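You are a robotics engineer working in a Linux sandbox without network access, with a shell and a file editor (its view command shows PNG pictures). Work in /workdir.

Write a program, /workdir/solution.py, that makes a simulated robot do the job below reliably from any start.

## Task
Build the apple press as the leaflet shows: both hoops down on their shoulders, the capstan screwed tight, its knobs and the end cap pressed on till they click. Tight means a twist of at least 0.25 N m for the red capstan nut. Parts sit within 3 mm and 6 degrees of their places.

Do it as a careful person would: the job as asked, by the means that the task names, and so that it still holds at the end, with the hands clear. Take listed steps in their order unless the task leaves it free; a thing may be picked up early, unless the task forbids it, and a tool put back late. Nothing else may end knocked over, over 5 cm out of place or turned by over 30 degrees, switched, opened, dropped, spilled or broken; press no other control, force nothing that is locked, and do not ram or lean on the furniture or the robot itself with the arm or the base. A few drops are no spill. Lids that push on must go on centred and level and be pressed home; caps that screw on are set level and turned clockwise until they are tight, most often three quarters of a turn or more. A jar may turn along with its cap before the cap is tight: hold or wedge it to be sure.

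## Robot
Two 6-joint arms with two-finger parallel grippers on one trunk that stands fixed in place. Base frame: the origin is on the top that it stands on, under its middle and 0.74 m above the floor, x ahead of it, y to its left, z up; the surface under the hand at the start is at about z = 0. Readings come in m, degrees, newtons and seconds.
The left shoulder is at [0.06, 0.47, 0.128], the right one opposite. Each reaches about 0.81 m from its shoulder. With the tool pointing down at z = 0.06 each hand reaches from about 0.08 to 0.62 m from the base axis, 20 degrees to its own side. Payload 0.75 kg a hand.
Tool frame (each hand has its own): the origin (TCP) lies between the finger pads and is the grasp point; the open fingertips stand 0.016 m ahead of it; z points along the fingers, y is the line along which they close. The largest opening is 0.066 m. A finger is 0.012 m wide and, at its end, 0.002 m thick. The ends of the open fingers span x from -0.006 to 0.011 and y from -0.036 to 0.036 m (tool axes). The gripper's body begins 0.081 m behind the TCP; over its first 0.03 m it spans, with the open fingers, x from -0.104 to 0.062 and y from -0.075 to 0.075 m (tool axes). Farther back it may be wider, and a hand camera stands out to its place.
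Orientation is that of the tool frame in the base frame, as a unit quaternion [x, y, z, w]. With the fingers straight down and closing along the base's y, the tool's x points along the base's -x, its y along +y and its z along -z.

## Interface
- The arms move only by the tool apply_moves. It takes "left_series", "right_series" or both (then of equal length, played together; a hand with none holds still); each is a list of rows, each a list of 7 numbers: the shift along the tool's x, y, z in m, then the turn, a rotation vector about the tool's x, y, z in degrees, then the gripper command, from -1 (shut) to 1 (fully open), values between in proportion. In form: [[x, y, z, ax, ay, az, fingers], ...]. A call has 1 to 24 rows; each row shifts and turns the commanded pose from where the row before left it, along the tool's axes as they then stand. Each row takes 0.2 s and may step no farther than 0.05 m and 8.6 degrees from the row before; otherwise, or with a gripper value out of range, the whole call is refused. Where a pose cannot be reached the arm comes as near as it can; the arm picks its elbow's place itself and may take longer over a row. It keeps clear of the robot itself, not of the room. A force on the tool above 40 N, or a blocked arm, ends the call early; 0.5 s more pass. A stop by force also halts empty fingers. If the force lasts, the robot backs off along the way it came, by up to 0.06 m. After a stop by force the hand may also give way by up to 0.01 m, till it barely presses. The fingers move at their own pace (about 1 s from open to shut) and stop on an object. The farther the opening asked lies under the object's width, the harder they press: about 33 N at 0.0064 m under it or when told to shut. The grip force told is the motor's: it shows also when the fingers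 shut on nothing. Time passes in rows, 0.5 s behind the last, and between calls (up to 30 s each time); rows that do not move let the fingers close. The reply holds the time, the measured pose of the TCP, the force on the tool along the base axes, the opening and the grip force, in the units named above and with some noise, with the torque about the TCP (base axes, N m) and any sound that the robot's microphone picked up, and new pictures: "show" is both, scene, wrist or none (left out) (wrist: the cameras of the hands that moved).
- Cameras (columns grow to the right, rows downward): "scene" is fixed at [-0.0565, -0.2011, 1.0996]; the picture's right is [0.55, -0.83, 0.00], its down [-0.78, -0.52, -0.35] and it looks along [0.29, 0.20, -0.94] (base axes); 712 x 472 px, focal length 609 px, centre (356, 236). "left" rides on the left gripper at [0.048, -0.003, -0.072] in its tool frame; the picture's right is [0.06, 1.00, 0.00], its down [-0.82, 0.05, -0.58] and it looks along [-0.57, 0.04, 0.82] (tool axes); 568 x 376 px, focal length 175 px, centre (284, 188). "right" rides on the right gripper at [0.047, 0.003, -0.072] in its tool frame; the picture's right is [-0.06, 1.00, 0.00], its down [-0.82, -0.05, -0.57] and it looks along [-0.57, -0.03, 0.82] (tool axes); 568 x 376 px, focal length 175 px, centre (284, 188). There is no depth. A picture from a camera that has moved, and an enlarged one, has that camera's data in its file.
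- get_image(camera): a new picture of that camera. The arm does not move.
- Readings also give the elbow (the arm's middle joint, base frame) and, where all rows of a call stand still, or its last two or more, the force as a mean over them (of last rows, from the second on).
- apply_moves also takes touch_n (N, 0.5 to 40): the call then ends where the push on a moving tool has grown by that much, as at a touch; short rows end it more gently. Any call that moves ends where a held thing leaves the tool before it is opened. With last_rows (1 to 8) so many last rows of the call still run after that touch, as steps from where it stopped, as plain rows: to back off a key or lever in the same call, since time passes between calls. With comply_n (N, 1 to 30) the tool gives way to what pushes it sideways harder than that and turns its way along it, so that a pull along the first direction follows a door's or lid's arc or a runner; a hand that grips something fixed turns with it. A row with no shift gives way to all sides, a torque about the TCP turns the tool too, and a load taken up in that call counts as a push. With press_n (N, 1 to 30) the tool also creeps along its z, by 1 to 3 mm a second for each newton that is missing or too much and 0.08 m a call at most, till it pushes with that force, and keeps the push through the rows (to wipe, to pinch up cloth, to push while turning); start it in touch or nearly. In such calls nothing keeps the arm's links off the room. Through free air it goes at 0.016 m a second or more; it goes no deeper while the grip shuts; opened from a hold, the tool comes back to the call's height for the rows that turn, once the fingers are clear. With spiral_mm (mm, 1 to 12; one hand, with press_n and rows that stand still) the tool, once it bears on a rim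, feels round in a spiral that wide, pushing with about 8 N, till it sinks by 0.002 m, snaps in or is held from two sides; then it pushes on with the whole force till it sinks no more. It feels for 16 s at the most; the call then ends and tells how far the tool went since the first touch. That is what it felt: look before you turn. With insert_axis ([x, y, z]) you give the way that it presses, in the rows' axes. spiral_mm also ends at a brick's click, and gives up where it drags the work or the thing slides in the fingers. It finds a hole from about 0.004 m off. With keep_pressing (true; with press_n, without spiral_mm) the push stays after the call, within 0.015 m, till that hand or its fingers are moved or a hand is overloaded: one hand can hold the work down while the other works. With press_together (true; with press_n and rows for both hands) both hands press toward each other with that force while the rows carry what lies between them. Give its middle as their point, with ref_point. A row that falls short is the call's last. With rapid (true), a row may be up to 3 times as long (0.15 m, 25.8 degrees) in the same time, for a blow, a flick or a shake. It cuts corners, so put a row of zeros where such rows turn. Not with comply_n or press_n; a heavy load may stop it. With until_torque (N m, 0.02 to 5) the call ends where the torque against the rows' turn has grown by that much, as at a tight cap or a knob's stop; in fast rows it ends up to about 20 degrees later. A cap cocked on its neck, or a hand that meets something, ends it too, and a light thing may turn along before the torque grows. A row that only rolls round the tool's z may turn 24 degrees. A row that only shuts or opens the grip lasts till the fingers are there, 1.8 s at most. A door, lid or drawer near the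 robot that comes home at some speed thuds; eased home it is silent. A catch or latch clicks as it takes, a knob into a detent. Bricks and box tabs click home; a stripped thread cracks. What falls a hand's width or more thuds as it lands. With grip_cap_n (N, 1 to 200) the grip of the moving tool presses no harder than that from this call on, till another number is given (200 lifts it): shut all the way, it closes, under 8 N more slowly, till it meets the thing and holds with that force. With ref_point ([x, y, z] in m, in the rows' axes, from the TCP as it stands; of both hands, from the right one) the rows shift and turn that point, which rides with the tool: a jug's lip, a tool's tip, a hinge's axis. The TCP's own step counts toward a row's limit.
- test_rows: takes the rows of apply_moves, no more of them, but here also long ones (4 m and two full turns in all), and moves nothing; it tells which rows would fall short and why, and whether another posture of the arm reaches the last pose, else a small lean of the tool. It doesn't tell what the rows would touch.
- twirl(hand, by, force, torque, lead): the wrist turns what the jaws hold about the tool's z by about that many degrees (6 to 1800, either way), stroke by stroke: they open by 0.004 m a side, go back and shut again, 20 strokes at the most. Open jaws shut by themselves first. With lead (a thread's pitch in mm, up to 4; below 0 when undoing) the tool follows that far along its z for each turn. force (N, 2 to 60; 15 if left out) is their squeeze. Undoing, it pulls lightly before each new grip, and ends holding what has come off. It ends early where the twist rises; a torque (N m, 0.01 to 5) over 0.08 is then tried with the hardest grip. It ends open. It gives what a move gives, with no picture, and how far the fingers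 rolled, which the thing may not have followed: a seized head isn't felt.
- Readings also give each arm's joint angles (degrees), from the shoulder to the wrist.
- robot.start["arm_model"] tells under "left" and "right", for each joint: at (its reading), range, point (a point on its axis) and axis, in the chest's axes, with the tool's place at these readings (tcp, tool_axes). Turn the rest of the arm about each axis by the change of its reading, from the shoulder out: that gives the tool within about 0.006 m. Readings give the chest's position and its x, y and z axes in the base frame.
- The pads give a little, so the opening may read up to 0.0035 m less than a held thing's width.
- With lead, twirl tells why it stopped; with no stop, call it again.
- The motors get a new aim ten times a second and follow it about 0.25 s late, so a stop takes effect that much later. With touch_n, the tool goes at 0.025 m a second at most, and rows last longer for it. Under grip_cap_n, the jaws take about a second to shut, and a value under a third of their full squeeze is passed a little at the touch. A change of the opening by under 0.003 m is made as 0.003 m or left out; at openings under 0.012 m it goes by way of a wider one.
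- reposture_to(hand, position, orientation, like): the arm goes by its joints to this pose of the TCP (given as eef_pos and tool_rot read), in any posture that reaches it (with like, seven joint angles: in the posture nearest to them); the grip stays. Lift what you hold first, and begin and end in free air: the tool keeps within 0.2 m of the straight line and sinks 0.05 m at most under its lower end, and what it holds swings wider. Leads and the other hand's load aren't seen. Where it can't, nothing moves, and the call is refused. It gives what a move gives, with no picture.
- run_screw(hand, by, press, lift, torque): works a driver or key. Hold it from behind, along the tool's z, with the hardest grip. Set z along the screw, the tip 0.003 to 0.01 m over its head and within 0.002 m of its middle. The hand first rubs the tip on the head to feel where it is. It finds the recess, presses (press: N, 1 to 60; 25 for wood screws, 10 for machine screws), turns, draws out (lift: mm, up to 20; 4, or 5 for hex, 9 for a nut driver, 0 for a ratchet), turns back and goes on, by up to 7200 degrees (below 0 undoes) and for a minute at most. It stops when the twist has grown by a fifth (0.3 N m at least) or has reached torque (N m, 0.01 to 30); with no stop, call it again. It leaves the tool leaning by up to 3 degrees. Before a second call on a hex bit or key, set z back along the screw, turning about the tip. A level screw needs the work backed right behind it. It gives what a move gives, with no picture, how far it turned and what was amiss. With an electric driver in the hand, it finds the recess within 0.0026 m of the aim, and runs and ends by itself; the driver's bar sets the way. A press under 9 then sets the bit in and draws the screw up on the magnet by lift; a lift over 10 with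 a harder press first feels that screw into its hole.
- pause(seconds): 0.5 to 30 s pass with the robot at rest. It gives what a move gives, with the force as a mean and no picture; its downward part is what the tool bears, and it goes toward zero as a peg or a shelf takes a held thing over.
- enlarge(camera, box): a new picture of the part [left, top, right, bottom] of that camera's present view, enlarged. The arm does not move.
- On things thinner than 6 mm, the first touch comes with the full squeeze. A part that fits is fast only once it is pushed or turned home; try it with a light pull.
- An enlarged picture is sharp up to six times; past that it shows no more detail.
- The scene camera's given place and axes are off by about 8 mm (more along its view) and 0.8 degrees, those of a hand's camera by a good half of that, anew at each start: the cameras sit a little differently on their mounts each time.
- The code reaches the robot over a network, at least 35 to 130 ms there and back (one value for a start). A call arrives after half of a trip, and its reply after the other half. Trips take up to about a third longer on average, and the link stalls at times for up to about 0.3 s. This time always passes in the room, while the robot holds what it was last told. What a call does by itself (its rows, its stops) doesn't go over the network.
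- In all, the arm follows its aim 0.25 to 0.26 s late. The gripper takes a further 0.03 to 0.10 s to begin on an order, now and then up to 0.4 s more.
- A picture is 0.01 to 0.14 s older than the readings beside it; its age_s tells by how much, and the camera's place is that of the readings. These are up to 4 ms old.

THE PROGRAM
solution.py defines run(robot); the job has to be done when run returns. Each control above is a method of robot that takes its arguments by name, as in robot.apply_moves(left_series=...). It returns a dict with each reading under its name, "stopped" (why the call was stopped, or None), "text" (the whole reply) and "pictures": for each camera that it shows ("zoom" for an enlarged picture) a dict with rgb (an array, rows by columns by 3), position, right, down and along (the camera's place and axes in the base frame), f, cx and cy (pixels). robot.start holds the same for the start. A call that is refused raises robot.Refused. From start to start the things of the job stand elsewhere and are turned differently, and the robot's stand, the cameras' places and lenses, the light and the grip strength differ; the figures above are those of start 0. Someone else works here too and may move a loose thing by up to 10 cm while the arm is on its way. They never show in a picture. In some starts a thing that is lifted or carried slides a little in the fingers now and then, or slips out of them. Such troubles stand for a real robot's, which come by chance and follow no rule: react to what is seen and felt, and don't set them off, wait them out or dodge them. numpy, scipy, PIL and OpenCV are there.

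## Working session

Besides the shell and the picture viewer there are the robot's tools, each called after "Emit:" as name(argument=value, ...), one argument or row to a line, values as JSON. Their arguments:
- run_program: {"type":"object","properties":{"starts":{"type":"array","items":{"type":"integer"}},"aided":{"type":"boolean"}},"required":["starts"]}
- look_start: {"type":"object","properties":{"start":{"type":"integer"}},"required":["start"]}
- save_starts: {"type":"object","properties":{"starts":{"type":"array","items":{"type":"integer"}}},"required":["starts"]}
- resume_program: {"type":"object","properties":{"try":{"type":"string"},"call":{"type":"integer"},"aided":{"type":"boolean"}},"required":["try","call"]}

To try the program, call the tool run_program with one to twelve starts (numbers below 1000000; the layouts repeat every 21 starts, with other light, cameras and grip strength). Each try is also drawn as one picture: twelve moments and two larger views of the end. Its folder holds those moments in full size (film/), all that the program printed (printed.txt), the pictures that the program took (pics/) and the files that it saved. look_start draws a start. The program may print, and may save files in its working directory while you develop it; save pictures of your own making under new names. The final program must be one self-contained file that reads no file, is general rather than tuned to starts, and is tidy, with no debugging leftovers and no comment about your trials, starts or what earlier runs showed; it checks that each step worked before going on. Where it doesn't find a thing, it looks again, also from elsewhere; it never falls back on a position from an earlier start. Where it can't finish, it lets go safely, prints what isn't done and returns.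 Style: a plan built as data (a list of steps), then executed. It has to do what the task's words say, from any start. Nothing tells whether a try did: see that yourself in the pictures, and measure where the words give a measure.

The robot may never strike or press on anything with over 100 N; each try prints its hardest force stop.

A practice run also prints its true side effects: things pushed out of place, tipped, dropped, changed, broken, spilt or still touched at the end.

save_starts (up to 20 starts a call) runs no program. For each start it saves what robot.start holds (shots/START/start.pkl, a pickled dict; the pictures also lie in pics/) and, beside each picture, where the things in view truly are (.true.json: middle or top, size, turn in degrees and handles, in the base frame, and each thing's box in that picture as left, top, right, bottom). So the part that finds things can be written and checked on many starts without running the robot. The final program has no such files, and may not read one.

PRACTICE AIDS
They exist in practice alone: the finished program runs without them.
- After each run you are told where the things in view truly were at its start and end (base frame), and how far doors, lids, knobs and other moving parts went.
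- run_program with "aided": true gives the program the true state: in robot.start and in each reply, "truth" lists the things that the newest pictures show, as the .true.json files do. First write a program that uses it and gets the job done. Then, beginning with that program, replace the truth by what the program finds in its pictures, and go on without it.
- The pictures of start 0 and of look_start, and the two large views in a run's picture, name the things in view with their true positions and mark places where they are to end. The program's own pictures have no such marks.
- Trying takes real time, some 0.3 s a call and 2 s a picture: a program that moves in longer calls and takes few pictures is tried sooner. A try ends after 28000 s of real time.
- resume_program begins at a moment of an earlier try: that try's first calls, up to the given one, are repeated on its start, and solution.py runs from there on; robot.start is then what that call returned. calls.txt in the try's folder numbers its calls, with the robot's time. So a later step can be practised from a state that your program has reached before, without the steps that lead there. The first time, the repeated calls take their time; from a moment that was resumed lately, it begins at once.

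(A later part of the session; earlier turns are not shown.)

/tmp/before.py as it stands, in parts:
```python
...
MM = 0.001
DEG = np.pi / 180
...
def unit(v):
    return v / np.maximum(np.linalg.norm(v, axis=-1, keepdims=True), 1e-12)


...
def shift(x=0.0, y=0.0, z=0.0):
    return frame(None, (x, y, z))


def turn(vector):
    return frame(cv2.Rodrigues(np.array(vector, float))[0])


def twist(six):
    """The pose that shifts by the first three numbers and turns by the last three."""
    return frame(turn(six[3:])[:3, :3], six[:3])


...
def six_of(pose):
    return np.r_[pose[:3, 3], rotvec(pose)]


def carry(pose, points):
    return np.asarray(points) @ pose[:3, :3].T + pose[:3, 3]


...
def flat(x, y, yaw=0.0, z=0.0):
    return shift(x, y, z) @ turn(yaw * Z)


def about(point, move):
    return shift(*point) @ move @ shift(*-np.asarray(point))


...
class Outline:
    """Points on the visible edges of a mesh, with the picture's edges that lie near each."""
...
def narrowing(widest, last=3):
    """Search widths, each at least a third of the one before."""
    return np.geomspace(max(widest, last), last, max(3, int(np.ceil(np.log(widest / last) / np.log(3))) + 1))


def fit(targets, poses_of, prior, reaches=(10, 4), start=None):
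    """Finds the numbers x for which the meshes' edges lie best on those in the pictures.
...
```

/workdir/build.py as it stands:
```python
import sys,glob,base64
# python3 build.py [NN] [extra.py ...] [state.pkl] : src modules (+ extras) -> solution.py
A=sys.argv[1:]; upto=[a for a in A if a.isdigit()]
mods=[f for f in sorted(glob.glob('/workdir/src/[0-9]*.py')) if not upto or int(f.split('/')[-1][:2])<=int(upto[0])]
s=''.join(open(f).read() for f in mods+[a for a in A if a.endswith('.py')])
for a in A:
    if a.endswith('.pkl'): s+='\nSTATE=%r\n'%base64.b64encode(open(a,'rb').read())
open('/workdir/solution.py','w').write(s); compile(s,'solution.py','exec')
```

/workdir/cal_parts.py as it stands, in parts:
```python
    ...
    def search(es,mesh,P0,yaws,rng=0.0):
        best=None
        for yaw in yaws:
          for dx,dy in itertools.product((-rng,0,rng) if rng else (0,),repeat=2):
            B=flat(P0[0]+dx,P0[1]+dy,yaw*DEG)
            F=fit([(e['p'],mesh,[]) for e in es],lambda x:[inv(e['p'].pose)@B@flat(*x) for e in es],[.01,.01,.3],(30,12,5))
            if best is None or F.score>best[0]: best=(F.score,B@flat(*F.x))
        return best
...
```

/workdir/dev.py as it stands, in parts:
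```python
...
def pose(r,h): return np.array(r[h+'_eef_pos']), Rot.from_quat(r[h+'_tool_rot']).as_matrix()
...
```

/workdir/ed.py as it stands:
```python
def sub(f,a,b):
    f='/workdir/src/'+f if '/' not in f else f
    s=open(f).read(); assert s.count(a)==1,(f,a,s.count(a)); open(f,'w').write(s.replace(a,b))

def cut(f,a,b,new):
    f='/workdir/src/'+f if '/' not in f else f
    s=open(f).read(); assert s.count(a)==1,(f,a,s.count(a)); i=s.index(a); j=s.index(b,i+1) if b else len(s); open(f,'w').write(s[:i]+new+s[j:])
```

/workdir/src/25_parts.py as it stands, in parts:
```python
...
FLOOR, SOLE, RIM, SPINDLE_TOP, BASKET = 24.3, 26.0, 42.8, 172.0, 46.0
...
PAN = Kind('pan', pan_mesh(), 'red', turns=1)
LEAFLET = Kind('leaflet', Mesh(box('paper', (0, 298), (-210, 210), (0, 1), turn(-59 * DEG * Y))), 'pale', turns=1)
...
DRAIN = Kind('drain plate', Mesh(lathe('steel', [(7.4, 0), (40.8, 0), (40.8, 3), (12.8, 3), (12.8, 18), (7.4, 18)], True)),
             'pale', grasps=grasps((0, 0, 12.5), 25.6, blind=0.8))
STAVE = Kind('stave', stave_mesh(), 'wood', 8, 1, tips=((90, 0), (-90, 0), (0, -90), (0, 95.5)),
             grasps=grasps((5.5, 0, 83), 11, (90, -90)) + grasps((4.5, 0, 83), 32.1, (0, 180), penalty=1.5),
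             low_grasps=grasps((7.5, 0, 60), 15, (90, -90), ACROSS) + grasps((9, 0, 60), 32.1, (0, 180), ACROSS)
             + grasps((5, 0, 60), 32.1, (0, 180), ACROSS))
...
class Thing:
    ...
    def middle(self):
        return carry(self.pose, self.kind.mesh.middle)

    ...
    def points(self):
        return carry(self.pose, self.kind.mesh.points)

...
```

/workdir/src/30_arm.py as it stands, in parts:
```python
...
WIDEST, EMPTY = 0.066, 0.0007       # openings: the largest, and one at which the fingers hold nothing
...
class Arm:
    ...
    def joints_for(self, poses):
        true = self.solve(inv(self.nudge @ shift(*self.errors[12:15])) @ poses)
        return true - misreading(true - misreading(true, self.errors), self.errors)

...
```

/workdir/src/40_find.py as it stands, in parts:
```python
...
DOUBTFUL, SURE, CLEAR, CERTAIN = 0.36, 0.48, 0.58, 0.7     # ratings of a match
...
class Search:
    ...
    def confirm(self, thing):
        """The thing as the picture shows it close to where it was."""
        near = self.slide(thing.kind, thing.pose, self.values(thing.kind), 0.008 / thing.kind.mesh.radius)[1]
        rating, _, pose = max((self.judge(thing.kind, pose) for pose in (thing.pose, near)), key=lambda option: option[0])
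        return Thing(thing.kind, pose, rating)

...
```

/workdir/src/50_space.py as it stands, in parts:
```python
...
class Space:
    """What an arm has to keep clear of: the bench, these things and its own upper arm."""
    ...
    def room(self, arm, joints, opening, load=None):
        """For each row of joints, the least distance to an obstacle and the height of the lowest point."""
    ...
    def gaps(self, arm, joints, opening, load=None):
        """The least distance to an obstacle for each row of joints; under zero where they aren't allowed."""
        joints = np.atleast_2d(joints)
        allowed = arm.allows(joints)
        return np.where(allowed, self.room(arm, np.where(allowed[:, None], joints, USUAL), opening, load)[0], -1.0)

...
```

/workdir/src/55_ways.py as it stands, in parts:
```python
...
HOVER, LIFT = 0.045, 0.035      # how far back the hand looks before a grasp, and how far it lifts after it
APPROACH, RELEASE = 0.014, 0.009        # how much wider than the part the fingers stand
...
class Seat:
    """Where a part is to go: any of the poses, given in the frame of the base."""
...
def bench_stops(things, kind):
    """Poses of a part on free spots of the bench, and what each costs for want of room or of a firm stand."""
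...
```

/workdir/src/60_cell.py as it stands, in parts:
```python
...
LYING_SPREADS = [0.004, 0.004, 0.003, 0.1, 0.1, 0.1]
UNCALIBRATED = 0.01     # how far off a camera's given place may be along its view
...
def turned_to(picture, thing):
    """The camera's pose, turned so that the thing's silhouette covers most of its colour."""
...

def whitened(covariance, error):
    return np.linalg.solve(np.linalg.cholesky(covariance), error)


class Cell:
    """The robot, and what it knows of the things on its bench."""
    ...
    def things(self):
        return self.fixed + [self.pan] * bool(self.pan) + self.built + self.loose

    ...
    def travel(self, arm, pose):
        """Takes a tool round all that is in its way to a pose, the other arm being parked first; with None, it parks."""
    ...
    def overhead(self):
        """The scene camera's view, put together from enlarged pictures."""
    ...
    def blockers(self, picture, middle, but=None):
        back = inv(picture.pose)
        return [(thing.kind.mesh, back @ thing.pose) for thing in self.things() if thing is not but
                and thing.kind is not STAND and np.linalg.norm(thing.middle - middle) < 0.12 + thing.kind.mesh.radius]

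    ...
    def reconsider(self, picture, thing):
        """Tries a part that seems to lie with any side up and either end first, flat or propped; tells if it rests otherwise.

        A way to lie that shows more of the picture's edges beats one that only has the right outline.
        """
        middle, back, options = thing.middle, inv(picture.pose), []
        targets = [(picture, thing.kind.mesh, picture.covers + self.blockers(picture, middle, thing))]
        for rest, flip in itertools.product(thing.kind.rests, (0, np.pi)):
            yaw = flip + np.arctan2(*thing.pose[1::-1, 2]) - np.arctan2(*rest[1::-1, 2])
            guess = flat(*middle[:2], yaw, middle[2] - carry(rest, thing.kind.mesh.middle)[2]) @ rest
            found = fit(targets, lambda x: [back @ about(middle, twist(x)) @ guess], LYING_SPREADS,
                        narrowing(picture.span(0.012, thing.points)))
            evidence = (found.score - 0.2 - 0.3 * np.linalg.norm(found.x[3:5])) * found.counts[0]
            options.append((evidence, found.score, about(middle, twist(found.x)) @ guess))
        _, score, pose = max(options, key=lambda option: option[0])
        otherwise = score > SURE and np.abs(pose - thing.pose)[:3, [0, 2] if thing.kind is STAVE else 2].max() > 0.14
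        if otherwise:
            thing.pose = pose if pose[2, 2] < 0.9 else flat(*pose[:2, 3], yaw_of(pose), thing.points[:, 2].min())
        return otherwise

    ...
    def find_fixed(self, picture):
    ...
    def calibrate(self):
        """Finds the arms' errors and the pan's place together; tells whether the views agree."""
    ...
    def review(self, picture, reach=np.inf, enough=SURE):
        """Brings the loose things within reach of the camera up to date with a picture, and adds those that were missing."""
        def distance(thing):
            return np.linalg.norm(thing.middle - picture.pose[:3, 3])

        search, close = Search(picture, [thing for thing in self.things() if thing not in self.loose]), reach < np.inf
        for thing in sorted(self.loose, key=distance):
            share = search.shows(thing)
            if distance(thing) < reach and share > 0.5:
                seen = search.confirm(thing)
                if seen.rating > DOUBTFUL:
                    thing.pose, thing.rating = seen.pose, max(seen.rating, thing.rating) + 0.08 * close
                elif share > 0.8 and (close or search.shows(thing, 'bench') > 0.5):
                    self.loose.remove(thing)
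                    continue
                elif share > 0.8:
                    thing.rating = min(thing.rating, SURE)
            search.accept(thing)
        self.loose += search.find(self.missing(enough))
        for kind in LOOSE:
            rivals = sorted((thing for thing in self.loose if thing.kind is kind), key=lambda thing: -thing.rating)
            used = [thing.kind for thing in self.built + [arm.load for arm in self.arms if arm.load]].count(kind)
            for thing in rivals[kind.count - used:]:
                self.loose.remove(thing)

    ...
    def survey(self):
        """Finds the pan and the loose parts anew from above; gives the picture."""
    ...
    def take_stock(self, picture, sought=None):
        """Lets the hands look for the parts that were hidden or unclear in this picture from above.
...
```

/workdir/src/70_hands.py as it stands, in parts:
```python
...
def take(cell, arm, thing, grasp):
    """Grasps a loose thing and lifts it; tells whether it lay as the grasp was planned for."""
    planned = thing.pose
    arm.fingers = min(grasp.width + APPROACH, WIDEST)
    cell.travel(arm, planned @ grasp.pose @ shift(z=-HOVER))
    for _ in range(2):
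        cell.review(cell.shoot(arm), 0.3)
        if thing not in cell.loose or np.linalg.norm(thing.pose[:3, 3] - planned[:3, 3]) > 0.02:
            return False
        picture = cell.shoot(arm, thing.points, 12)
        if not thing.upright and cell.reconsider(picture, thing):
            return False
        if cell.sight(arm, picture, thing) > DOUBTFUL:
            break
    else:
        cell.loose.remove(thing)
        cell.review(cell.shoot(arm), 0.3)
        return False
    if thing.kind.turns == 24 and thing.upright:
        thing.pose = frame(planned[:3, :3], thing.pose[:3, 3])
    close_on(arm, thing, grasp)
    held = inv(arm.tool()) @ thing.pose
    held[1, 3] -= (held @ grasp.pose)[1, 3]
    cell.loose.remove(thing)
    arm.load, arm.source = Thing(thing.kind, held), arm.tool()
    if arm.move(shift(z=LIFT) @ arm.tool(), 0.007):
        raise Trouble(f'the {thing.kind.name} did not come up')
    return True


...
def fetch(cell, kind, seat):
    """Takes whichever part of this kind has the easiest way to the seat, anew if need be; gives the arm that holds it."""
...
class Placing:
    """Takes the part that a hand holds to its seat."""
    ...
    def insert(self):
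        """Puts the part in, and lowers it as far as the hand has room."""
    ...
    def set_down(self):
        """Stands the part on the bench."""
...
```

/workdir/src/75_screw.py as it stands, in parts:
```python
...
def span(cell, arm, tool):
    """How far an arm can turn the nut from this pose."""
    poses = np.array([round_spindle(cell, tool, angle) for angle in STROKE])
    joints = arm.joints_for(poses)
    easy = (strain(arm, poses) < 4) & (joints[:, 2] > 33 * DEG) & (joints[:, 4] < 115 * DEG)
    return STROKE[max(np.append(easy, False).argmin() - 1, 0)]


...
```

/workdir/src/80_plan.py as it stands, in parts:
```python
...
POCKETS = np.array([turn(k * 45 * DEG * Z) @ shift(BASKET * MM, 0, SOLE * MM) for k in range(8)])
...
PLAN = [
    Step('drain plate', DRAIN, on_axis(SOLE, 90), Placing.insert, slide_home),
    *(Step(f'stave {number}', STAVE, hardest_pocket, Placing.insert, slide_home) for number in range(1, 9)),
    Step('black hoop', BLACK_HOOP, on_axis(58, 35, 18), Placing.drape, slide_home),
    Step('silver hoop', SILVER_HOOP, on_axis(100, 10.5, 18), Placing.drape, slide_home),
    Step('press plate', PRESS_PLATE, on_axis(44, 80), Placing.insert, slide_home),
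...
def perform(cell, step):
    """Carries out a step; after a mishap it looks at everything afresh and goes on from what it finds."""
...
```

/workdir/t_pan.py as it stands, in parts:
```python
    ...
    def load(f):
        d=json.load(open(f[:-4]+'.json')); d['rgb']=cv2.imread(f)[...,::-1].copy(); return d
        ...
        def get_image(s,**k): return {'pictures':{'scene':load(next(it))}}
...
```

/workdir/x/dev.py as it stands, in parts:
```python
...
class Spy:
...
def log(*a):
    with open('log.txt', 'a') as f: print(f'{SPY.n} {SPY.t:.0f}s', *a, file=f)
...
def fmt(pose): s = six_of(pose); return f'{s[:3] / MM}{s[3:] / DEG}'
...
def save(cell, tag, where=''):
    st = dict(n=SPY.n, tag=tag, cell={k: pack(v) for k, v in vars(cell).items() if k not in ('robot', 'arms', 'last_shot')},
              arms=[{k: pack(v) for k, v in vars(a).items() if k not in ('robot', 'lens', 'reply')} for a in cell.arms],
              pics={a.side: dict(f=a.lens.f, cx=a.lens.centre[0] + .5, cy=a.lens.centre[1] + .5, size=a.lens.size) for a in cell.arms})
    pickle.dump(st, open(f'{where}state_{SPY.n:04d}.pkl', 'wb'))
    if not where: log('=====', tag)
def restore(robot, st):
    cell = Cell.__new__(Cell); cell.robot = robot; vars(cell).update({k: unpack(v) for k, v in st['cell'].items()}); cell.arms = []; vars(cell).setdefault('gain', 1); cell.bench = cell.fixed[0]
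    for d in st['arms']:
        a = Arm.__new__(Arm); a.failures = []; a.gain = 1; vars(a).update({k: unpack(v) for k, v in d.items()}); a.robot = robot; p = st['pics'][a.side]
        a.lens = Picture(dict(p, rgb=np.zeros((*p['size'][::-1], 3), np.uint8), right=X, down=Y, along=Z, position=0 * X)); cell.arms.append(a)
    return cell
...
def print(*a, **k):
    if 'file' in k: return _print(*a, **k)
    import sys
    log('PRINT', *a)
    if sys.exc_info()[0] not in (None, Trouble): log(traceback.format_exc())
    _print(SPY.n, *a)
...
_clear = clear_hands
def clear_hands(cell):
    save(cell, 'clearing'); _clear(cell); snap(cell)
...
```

```bash
cd /workdir && cat > x/e56.py <<'EOF'


def experiment(cell):
    for step in PLAN[len(cell.built):9]:
        perform(cell, step); save(cell, step.title + ' done')
    clear_hands(cell); print('staves in', len(cell.built))


def fresh(robot):
    spy = Spy(robot, 480)
    spy.start = dict(robot.start, pictures={c: spy.get_image(camera=c)['pictures'][c] for c in ('scene', 'left', 'right')})
    cell = Cell(spy)
    arm = cell.arms[0]; arm.fingers = arm.opening
    cell.pan = Thing(PAN, flat(0.378, 0.047, -5 * DEG))
    cell.loose = [Thing(STAVE, flat(0.11, 0.236) @ STAVE.rests[1])]
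    _clear(cell); print('parked', arm.parked)
    cell.loose = []
    cell.fixed.append(Thing(LEAFLET, flat(0.62, 0.05)))
    cell.built = [Thing(DRAIN, cell.pan.pose @ shift(z=SOLE * MM))]
    for x, y in ((0.434, 0.042), (0.373, -0.009), (0.413, 0.004), (0.343, 0.089), (0.383, 0.102), (0.323, 0.051)):
        cell.built.append(min((Thing(STAVE, cell.pan.pose @ p) for p in POCKETS), key=lambda t: np.hypot(*(t.middle[:2] - [x, y]))))
    was = cell.pan.pose
    cell.fixed = cell.fixed[:1]; pic = cell.overhead(); pic.doubt = UNCALIBRATED; cell.find_fixed(pic)
    print('calibrated', cell.calibrate(), fmt(cell.pan.pose))
    for t in cell.built: t.pose = cell.pan.pose @ inv(was) @ t.pose
    picture = cell.overhead()
    start = turned_to(picture, cell.pan)
    found = fit([(picture, PAN.mesh, cell.blockers(picture, cell.pan.middle, cell.pan))], lambda x: [inv(about(cell.pan.middle, twist(x)) @ start) @ cell.pan.pose], [0.008] * 3 + [0.014] * 3, (16, 8, 4))
    picture.pose = about(cell.pan.middle, twist(found.x)) @ start
    cell.askew, cell.fixed = inv(picture.told) @ picture.pose, cell.fixed[:1]
    cell.find_fixed(picture); cell.review(picture); save(cell, 'calibrated'); cell.take_stock(picture); save(cell, 'begun')
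    return cell


def run(robot):
    try:
        experiment(fresh(robot))
    except Exception as e:
        log(traceback.format_exc()); print('EXC', repr(e)[:200])
EOF
python3 build.py x/dev.py x/e56.py && echo built
```

```text
built
```

Emit:
resume_program(
  try="063_start118",
  call=480,
)

```text
start 118: the program ran to its end; ended at 1088 s after 196 calls; force stops 0; side effects: none; picture: runs/066_start118/film.png
truly, at the start (base frame, m): red press pan middle [0.368, 0.047, 0.086], turned -95.0 degrees; oak stave middle [0.084, 0.222, 0.049], turned 84.0 degrees; oak stave middle [0.129, 0.209, 0.049], turned 18.0 degrees; oak stave middle [0.274, 0.446, 0.049], turned -120.0 degrees; oak stave middle [0.121, 0.156, 0.049], turned -73.0 degrees; oak stave middle [0.545, 0.339, 0.049], turned -147.0 degrees; oak stave middle [0.153, 0.265, 0.049], turned 30.0 degrees; oak stave middle [0.393, 0.484, 0.049], turned 63.0 degrees; oak stave middle [0.106, 0.334, 0.049], turned -105.0 degrees; steel drain plate middle [0.115, -0.092, 0.009], turned 55.0 degrees; black hoop middle [0.11, -0.239, 0.009], turned 95.0 degrees; silver hoop middle [0.406, 0.355, 0.007], turned -93.0 degrees; wooden press plate middle [0.321, -0.178, 0.014], turned -88.0 degrees; round beech block middle [0.365, 0.205, 0.014], turned -47.0 degrees; round beech block middle [0.455, 0.21, 0.014], turned -76.0 degrees; brass thrust washer middle [0.511, 0.034, 0.005], turned 178.0 degrees
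truly, at the end (base frame, m): red press pan middle [0.368, 0.047, 0.086], turned -95.0 degrees; oak stave middle [0.335, 0.011, 0.075], turned 130.0 degrees; oak stave middle [0.434, 0.042, 0.075], turned -95.0 degrees; oak stave middle [0.373, -0.009, 0.075], turned 175.0 degrees; oak stave middle [0.413, 0.004, 0.075], turned -140.0 degrees; oak stave middle [0.343, 0.089, 0.075], turned 40.0 degrees; oak stave middle [0.421, 0.082, 0.075], turned -50.0 degrees; oak stave middle [0.383, 0.102, 0.075], turned -5.0 degrees; oak stave middle [0.323, 0.051, 0.075], turned 85.0 degrees; steel drain plate middle [0.378, 0.047, 0.035], turned 129.0 degrees; black hoop middle [0.11, -0.239, 0.009], turned 95.0 degrees; silver hoop middle [0.406, 0.355, 0.007], turned -93.0 degrees; wooden press plate middle [0.321, -0.178, 0.014], turned -88.0 degrees; round beech block middle [0.365, 0.205, 0.014], turned -47.0 degrees; round beech block middle [0.455, 0.21, 0.014], turned -76.0 degrees; brass thrust washer middle [0.511, 0.034, 0.005], turned 178.0 degrees
488 parked True
567 calibrated False [378.  47.   0.][ 0.  0. -5.]
676 staves in 9
```

```bash
cd /workdir && grep -E "TAKE|review|reconsider|PRINT|=====|gauge|sight stave" runs/066_start118/log.txt | cut -c1-330 | head -70; ls runs/066_start118/dbg | head -40 | tr '\n' ' '
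```

```text
488 808s PRINT parked True
567 910s PRINT calibrated False [378.  47.   0.][ 0.  0. -5.]
584 910s review: lost [] new [('end cap', 0.97, [159.0, 12.0, 8.0]), ('knob', 0.84, [213.0, 134.0, 11.0]), ('block', 0.82, [364.0, 205.0, 14.0]), ('block', 0.82, [454.0, 210.0, 14.0]), ('washer', 0.8, [510.0, 34.0, 4.0]), ('press plate', 0.79, [320.0, -178.0, 14.0]), ('black hoop', 0.78, [110.0, -238.0, 9.0]), ('capstan', 0.75, 
584 910s ===== calibrated
584 910s ===== begun
584 910s TAKE left stave [134.97 231.59  21.96][-128.46   10.29  116.68] tool z [ 0.57 -0.09 -0.81] w 0.032100000000000004
588 927s review: lost [] new [] moved [ 7. 12.] missing []
589 927s reconsider stave True [ 40.08 243.83   3.14][ 94.45 -13.15 139.24] xup 0.9
589 927s TAKE left stave [ 40.08 243.83   3.14][ 94.45 -13.15 139.24] tool z [-0.3   0.09 -0.95] w 0.032100000000000004
593 940s review: lost [] new [] moved [4.] missing []
594 940s reconsider stave False [ 44.28 243.76   3.14][ 94.7  -12.76 139.61] xup 0.9
594 940s sight stave 0.63 tool moved [ 0.26 -0.18  0.47] [ 0.33  0.44 -0.  ] thing [-0.38  0.23] 0.0
599 948s gauge stave 0.70 [ 0.16  0.22 -0.64][ 1.26 -0.5   1.15]
602 959s gauge stave 0.76 [0.03 0.   0.11][ 0.25 -0.14  0.12]
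606 965s TAKE left stave [ 76.73 118.65   0.  ][  0.   0. 180.] tool z [-0.   -0.17 -0.98] w 0.011
609 972s review: lost [] new [] moved [11. 10.  4.] missing []
610 972s sight stave 0.75 tool moved [-0.15 -1.15 -4.74] [ 0.53 -0.31 -0.  ] thing [0.21 1.67] 0.0
615 980s gauge stave 0.60 [-0.    0.02 -0.15][-0.31 -0.08  0.19]
618 986s gauge stave 0.47 [0.02 0.03 0.  ][0.07 0.04 0.01]
621 989s gauge stave 0.51 [-0.02 -0.01 -0.  ][ 0.01 -0.   -0.  ]
628 1002s ===== stave 7 done
628 1002s TAKE left stave [162.42 265.97  16.05][ -32.59 -108.21  108.21] tool z [ 0.28  0.42 -0.87] w 0.015
631 1008s review: lost [] new [] moved [3.] missing []
632 1008s reconsider stave False [164.31 267.63  16.05][ -32.56 -108.23  108.23] xup 0.0
632 1008s sight stave 0.76 tool moved [-0.11  0.22 -1.74] [-0.23 -0.68  0.  ] thing [ 0.15 -0.3 ] 0.0
637 1016s gauge stave 0.81 [-0.3   0.22 -0.07][ 0.58  0.44 -0.18]
641 1027s gauge stave 0.81 [-0.05 -0.02  0.38][ 0.22 -0.45  0.26]
645 1034s TAKE left stave [ 74.33 118.32   0.  ][ 0.  0. 90.] tool z [ 0.17  0.   -0.98] w 0.011
649 1044s review: lost [] new [] moved [4. 5.] missing []
650 1044s sight stave 0.68 tool moved [ 0.16 -0.01 -4.59] [ 0.22 -0.91  0.  ] thing [-0.23  0.01] -0.0
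655 1052s gauge stave 0.61 [-0.49  0.23  0.01][ 0.15  0.15 -0.03]
658 1061s gauge stave 0.51 [0.02 0.   0.04][-0.1   0.03 -0.04]
661 1064s gauge stave 0.53 [ 0.02  0.01 -0.  ][-0.03  0.05  0.01]
671 1081s ===== stave 8 done
671 1081s ===== clearing
676 1088s PRINT staves in 9
0584_review.jpg 0588_review.jpg 0593_review.jpg 0594_sight.jpg 0599_gauge.jpg 0602_gauge.jpg 0609_review.jpg 0610_sight.jpg 0615_gauge.jpg 0618_gauge.jpg 0618_sight.jpg 0621_gauge.jpg 0621_sight.jpg 0628_examine.jpg 0628_sight.jpg 0631_review.jpg 0632_sight.jpg 0637_gauge.jpg 0641_gauge.jpg 0649_review.jpg 0650_sight.jpg 0655_gauge.jpg 0658_gauge.jpg 0658_sight.jpg 0661_gauge.jpg 0661_sight.jpg 0671_examine.jpg 0671_sight.jpg 0676_snap.jpg 
```

```bash
cd /workdir && python3 - <<'EOF'
import cv2,numpy as np
T=[cv2.resize(cv2.imread(f'/workdir/runs/066_start118/dbg/{n}.jpg'),(640,424)) for n in ('0588_review','0593_review','0594_sight','0676_snap')]
cv2.imwrite('/tmp/a.png',np.vstack([np.hstack(T[:2]),np.hstack(T[2:])]))
EOF
grep "584 910s review" runs/066_start118/log.txt | cut -c330-900
```

```text
 [418.0, -257.0, 16.0]), ('stave', 0.71, [131.0, 236.0, 16.0]), ('knob', 0.71, [158.0, 97.0, 17.0]), ('silver hoop', 0.59, [405.0, 355.0, 6.0]), ('stave', 0.53, [88.0, 239.0, 8.0])] moved [] missing []
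```

View /tmp/a.png

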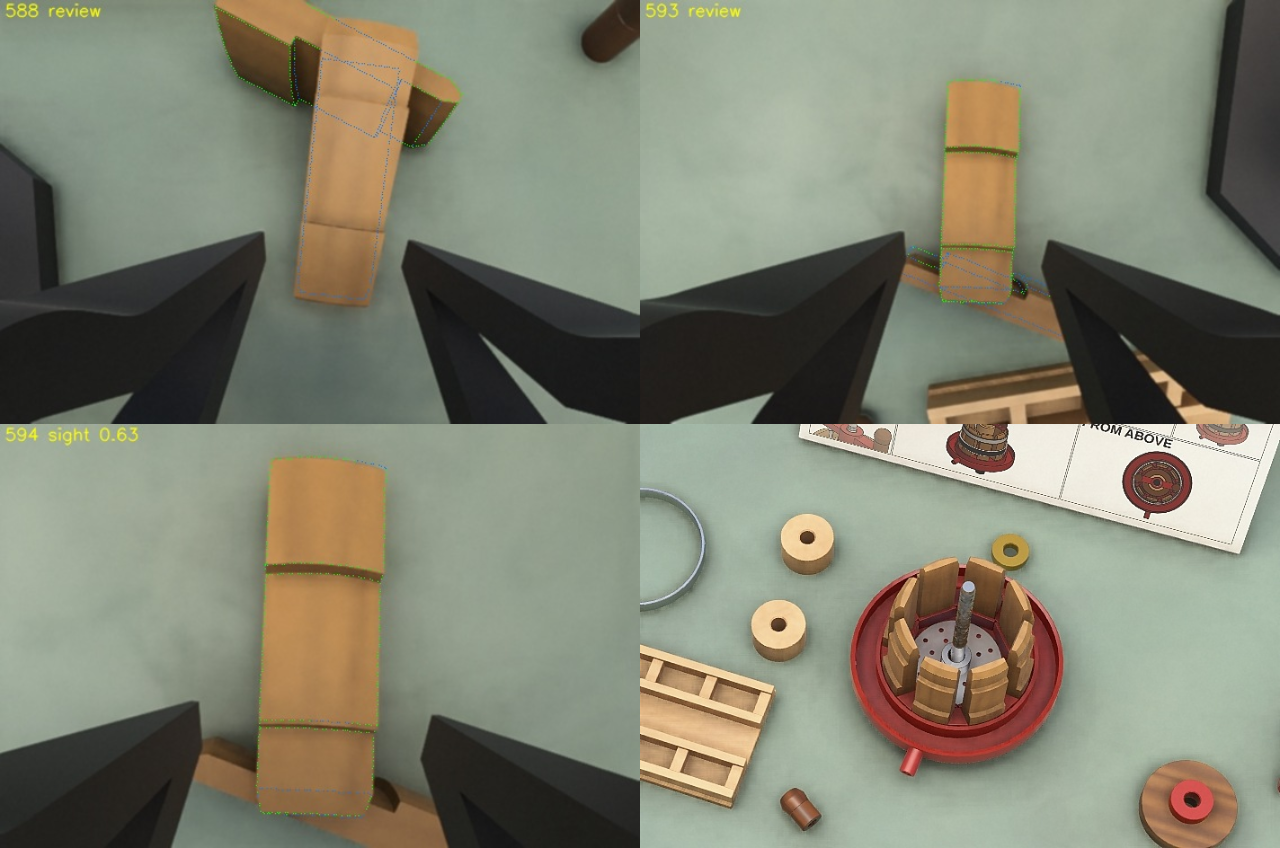

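```bash
cd /workdir && cat > t_heap.py <<'EOF'
from off import *
def fmt(pose): s = six_of(pose); return f'{(s[:3] / MM).round()}{(s[3:] / DEG).round()}'
T=[]
for n in (444, 475):
    cell=restore(None,pickle.load(open('runs/066_start118/state_0584.pkl','rb')))
    p=picture('063_start118',n,cell,'left',0.029); p.doubt=0.003
    print(n,'before',[(round(t.rating,2),(t.middle*1000).round(),round(t.pose[2,2],2)) for t in cell.loose if t.kind is STAVE])
    cell.review(p,0.3)
    st=[t for t in cell.loose if t.kind is STAVE]
    print(' review',[(round(t.rating,2),(t.middle*1000).round(),round(t.pose[2,2],2)) for t in st])
    if len(st)==2: print(' gap',cKDTree(carry(st[0].pose,STAVE.skin)).query(carry(st[1].pose,STAVE.skin))[0].min())
    for t in st:
        print(' reconsider',cell.reconsider(p,t),(t.middle*1000).round(),round(t.pose[2,2],2))
    im=p.raw.copy()
    for t in st:
        o=Outline(p,t.kind.mesh,inv(p.pose)@t.pose,p.covers,3,most=400)
        for u,w in np.round(o.pixels).astype(int): cv2.circle(im,(u,w),1,(0,255,0),-1)
    T.append(cv2.resize(im[...,::-1],(640,424)))
cv2.imwrite('/tmp/a.png',np.hstack(T))
EOF
head -5 cal.py; timeout 500 python3 t_heap.py
```

```text
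import os; os.environ['OMP_NUM_THREADS']='1'; os.environ['OPENBLAS_NUM_THREADS']='1'
import glob
for f in sorted(glob.glob('/workdir/src/[0-9]*.py')): exec(compile(open(f).read(),f,'exec'))
import pickle,time
np.set_printoptions(precision=3,suppress=True,linewidth=200)
444 before [(np.float64(0.71), array([131., 236.,  16.]), np.float64(0.0)), (np.float64(0.53), array([ 88., 239.,   8.]), np.float64(-0.1))]
 review [(np.float64(0.47), array([119., 227.,  16.]), np.float64(0.0))]
 reconsider False [119. 227.  16.] 0.0
475 before [(np.float64(0.71), array([131., 236.,  16.]), np.float64(0.0)), (np.float64(0.53), array([ 88., 239.,   8.]), np.float64(-0.1))]
 review [(np.float64(0.71), array([131., 236.,  16.]), np.float64(0.0)), (np.float64(0.53), array([ 88., 239.,   8.]), np.float64(-0.1))]
 gap 0.0004923157929705576
 reconsider False [131. 236.  16.] 0.0
 reconsider False [ 88. 239.   8.] -0.1
```

View /tmp/a.png

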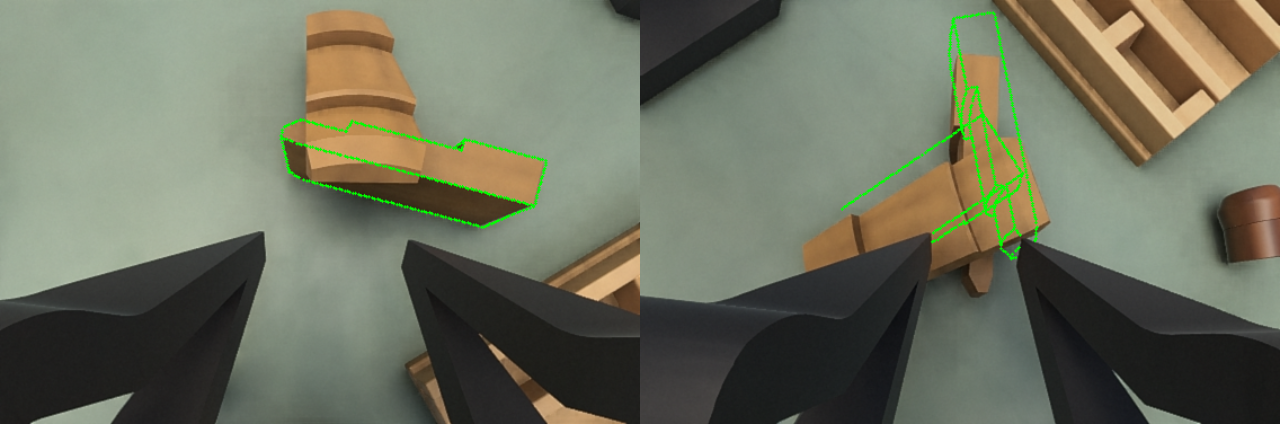

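```bash
cd /workdir && python3 - <<'EOF'
import sys; sys.path.insert(0,'/workdir')
from ed import sub, cut
sub('src/60_cell.py','''def whitened(covariance, error):''','''def propped(pose):
    """A lying stave's pose with one end or the other raised, as where it has fallen across something."""
    axis = unit(np.cross(pose[:3, 2], Z))
    return [about(carry(pose, end * Z), turn(angle * DEG * axis)) @ pose for end, angle in ((0, 18), (STAVE.height, -18))]


def whitened(covariance, error):''')
cut('src/60_cell.py','''        middle, back, options = thing.middle, inv(picture.pose), []''','''        _, score, pose = max(options''','''        middle, back, guesses = thing.middle, inv(picture.pose), [thing.pose]
        targets = [(picture, thing.kind.mesh, picture.covers + self.blockers(picture, middle, thing))]

        def tried(guess):
            found = fit(targets, lambda x: [back @ about(middle, twist(x)) @ guess], LYING_SPREADS,
                        narrowing(picture.span(0.012, thing.points)))
            evidence = (found.score - 0.2 - 0.3 * np.linalg.norm(found.x[3:5])) * found.counts[0]
            return evidence, found.score, about(middle, twist(found.x)) @ guess

        for rest, flip in itertools.product(thing.kind.rests, (0, np.pi)):
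            yaw = flip + np.arctan2(*thing.pose[1::-1, 2]) - np.arctan2(*rest[1::-1, 2])
            guesses.append(flat(*middle[:2], yaw, middle[2] - carry(rest, thing.kind.mesh.middle)[2]) @ rest)
        options = [tried(guess) for guess in guesses]
        if thing.kind is STAVE and max(option[1] for option in options) < CLEAR:
            options += [tried(pose) for guess in guesses[1:] if guess[2, 2] < 0.9 for pose in propped(guess)]
''')
sub('src/60_cell.py','''                seen = search.confirm(thing)
                if seen.rating > DOUBTFUL:
''','''                seen = search.confirm(thing)
                if close and seen.rating <= SURE and thing.kind is STAVE and not thing.upright and self.reconsider(picture, thing):
                    seen = search.confirm(thing)
                if seen.rating > DOUBTFUL:
''')
sub('src/70_hands.py','''    planned = thing.pose
    arm.fingers = min(grasp.width + APPROACH, WIDEST)
    cell.travel(arm, planned @ grasp.pose @ shift(z=-HOVER))
''','''    def room():
        space = Space([other for other in cell.things() if other is not thing])
        return space.gaps(arm, arm.joints_for(thing.pose @ grasp.pose), arm.fingers)[0]

    arm.fingers = min(grasp.width + APPROACH, WIDEST)
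    planned, needed = thing.pose, min(room(), 0) - 0.002
    cell.travel(arm, planned @ grasp.pose @ shift(z=-HOVER))
''')
sub('src/70_hands.py','''        if thing not in cell.loose or np.linalg.norm(thing.pose[:3, 3] - planned[:3, 3]) > 0.02:
            return False
''','''        moved = np.linalg.norm(thing.pose[:3, 3] - planned[:3, 3]) > 0.02
        if thing not in cell.loose or moved or not thing.upright and (room() < needed or thing.pose[2, 2] != planned[2, 2]):
            return False
''')
EOF
sed -n '/^def take/,/^def held/p' src/70_hands.py; sed -n '/^def about/,+4p;/^def flat/,+4p' src/*.py
```

```text
def take(cell, arm, thing, grasp):
    """Grasps a loose thing and lifts it; tells whether it lay as the grasp was planned for."""
    def room():
        space = Space([other for other in cell.things() if other is not thing])
        return space.gaps(arm, arm.joints_for(thing.pose @ grasp.pose), arm.fingers)[0]

    arm.fingers = min(grasp.width + APPROACH, WIDEST)
    planned, needed = thing.pose, min(room(), 0) - 0.002
    cell.travel(arm, planned @ grasp.pose @ shift(z=-HOVER))
    for _ in range(2):
        cell.review(cell.shoot(arm), 0.3)
        moved = np.linalg.norm(thing.pose[:3, 3] - planned[:3, 3]) > 0.02
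        if thing not in cell.loose or moved or not thing.upright and (room() < needed or thing.pose[2, 2] != planned[2, 2]):
            return False
        picture = cell.shoot(arm, thing.points, 12)
        if not thing.upright and cell.reconsider(picture, thing):
            return False
        if cell.sight(arm, picture, thing) > DOUBTFUL:
            break
    else:
        cell.loose.remove(thing)
        cell.review(cell.shoot(arm), 0.3)
        return False
    if thing.kind.turns == 24 and thing.upright:
        thing.pose = frame(planned[:3, :3], thing.pose[:3, 3])
    close_on(arm, thing, grasp)
    held = inv(arm.tool()) @ thing.pose
    held[1, 3] -= (held @ grasp.pose)[1, 3]
    cell.loose.remove(thing)
    arm.load, arm.source = Thing(thing.kind, held), arm.tool()
    if arm.move(shift(z=LIFT) @ arm.tool(), 0.007):
        raise Trouble(f'the {thing.kind.name} did not come up')
    return True


def held(arm):
def flat(x, y, yaw=0.0, z=0.0):
    return shift(x, y, z) @ turn(yaw * Z)


def about(point, move):
def about(point, move):
    return shift(*point) @ move @ shift(*-np.asarray(point))


def turn_onto(a, b):
```

```bash
cd /workdir && python3 - <<'EOF'
import sys; sys.path.insert(0,'/workdir')
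from ed import sub, cut
sub('src/70_hands.py','''        moved = np.linalg.norm(thing.pose[:3, 3] - planned[:3, 3]) > 0.02
        if thing not in cell.loose or moved or not thing.upright and (room() < needed or thing.pose[2, 2] != planned[2, 2]):
''','''        moved = np.linalg.norm((thing.pose - planned)[:3, 3]) > 0.02 or np.abs(thing.pose - planned)[2, :3].max() > 0.1
        if thing not in cell.loose or moved or not thing.upright and room() < needed:
''')
sub('src/60_cell.py','''                if close and seen.rating <= SURE and thing.kind is STAVE and not thing.upright and self.reconsider(picture, thing):
                    seen = search.confirm(thing)
''','''                unclear = thing.kind is STAVE and not thing.upright and seen.rating <= SURE
                if close and unclear and self.reconsider(picture, thing):
                    seen = search.confirm(thing)
''')
EOF
cat > x/e57.py <<'EOF'


def experiment(cell):
    """Lays one stave across another, forgets both, and has the usual steps bring them."""
    rng = np.random.default_rng(int(abs(cell.arms[0].errors[0]) * 1e9) % 100000)
    stops, costs = bench_stops(cell.things(), STAVE)
    pts = np.vstack([carry(t.pose, t.kind.skin) for t in cell.things()]); tree = cKDTree(pts[pts[:, 2] < 0.1, :2])
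    spots = np.array([(x, y) for x in np.arange(0.1, 0.36, 0.015) for y in np.arange(-0.3, 0.3, 0.015)])
    room = tree.query(spots)[0]
    spot = spots[np.argmax(np.minimum(room, 0.085) + 0.01 * rng.random(len(spots)))]
    lower_rest, upper_rest = rng.choice([1, 2, 3, 4]), rng.choice([3, 4, 3, 1])
    cross, along = rng.uniform(50, 130) * DEG, rng.uniform(-0.025, 0.025)
    print('heap at', spot, 'rests', lower_rest, upper_rest, 'cross', round(cross / DEG), 'along', round(along, 3))
    def lying(rest, yaw):
        r = STAVE.rests[rest]; return turn((yaw - np.arctan2(*r[1::-1, 2])) * Z) @ r
    yaws = np.arange(0, 360, 30) * DEG
    seat = Seat(cell.bench, np.array([shift(*spot) @ lying(lower_rest, y) for y in yaws]), 0, clear=0.02)
    Placing(cell, fetch(cell, STAVE, seat), seat).set_down()
    lower = cell.loose.pop(); cell.fixed.append(lower)
    d = lower.pose[:3, 2]; top = lower.points[:, 2].max(); poses = []
    for side in (0, np.pi):
        for flip in (0, np.pi):
            yaw = np.arctan2(d[1], d[0]) + cross + side
            place = lower.middle * [1, 1, 0] + along * d + 0.024 * np.array([np.cos(yaw), np.sin(yaw), 0]) + (top + 0.002) * Z
            poses.append(shift(*place) @ lying(upper_rest, yaw + flip))
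    seat = Seat(cell.bench, np.array(poses), 0, clear=0.02)
    Placing(cell, fetch(cell, STAVE, seat), seat).set_down()
    cell.loose.pop(); cell.fixed.remove(lower)
    clear_hands(cell)
    others = [t for t in cell.loose if t.kind is STAVE]
    cell.loose = [t for t in cell.loose if t.kind is not STAVE]; cell.fixed += others; STAVE.count = 2
    r = cell.robot.get_image(camera='scene')
    print('truth', [(np.round(np.array(t['centre']) * 1000).tolist(), t['tilt']) for t in r['truth'] if 'stave' in t['name'] and np.linalg.norm(np.array(t['centre'])[:2] - spot) < 0.09])
    save(cell, 'heap')
    cell.take_stock(cell.survey())
    print('seen', [(round(float(t.rating), 2), (t.middle * 1000).round().tolist()) for t in cell.loose if t.kind is STAVE])
    try:
        for step in PLAN[1:3]:
            perform(cell, step); save(cell, step.title + ' done')
        print('BOTH IN')
    finally:
        clear_hands(cell)
EOF
python3 lint.py; python3 build.py x/dev.py x/e57.py && echo built
```

```text
unused local __init__ SPY
unused attr last 2356
2523 lines; longest [193, 203, 204, 211, 215, 229, 298, 309] 22
built
```

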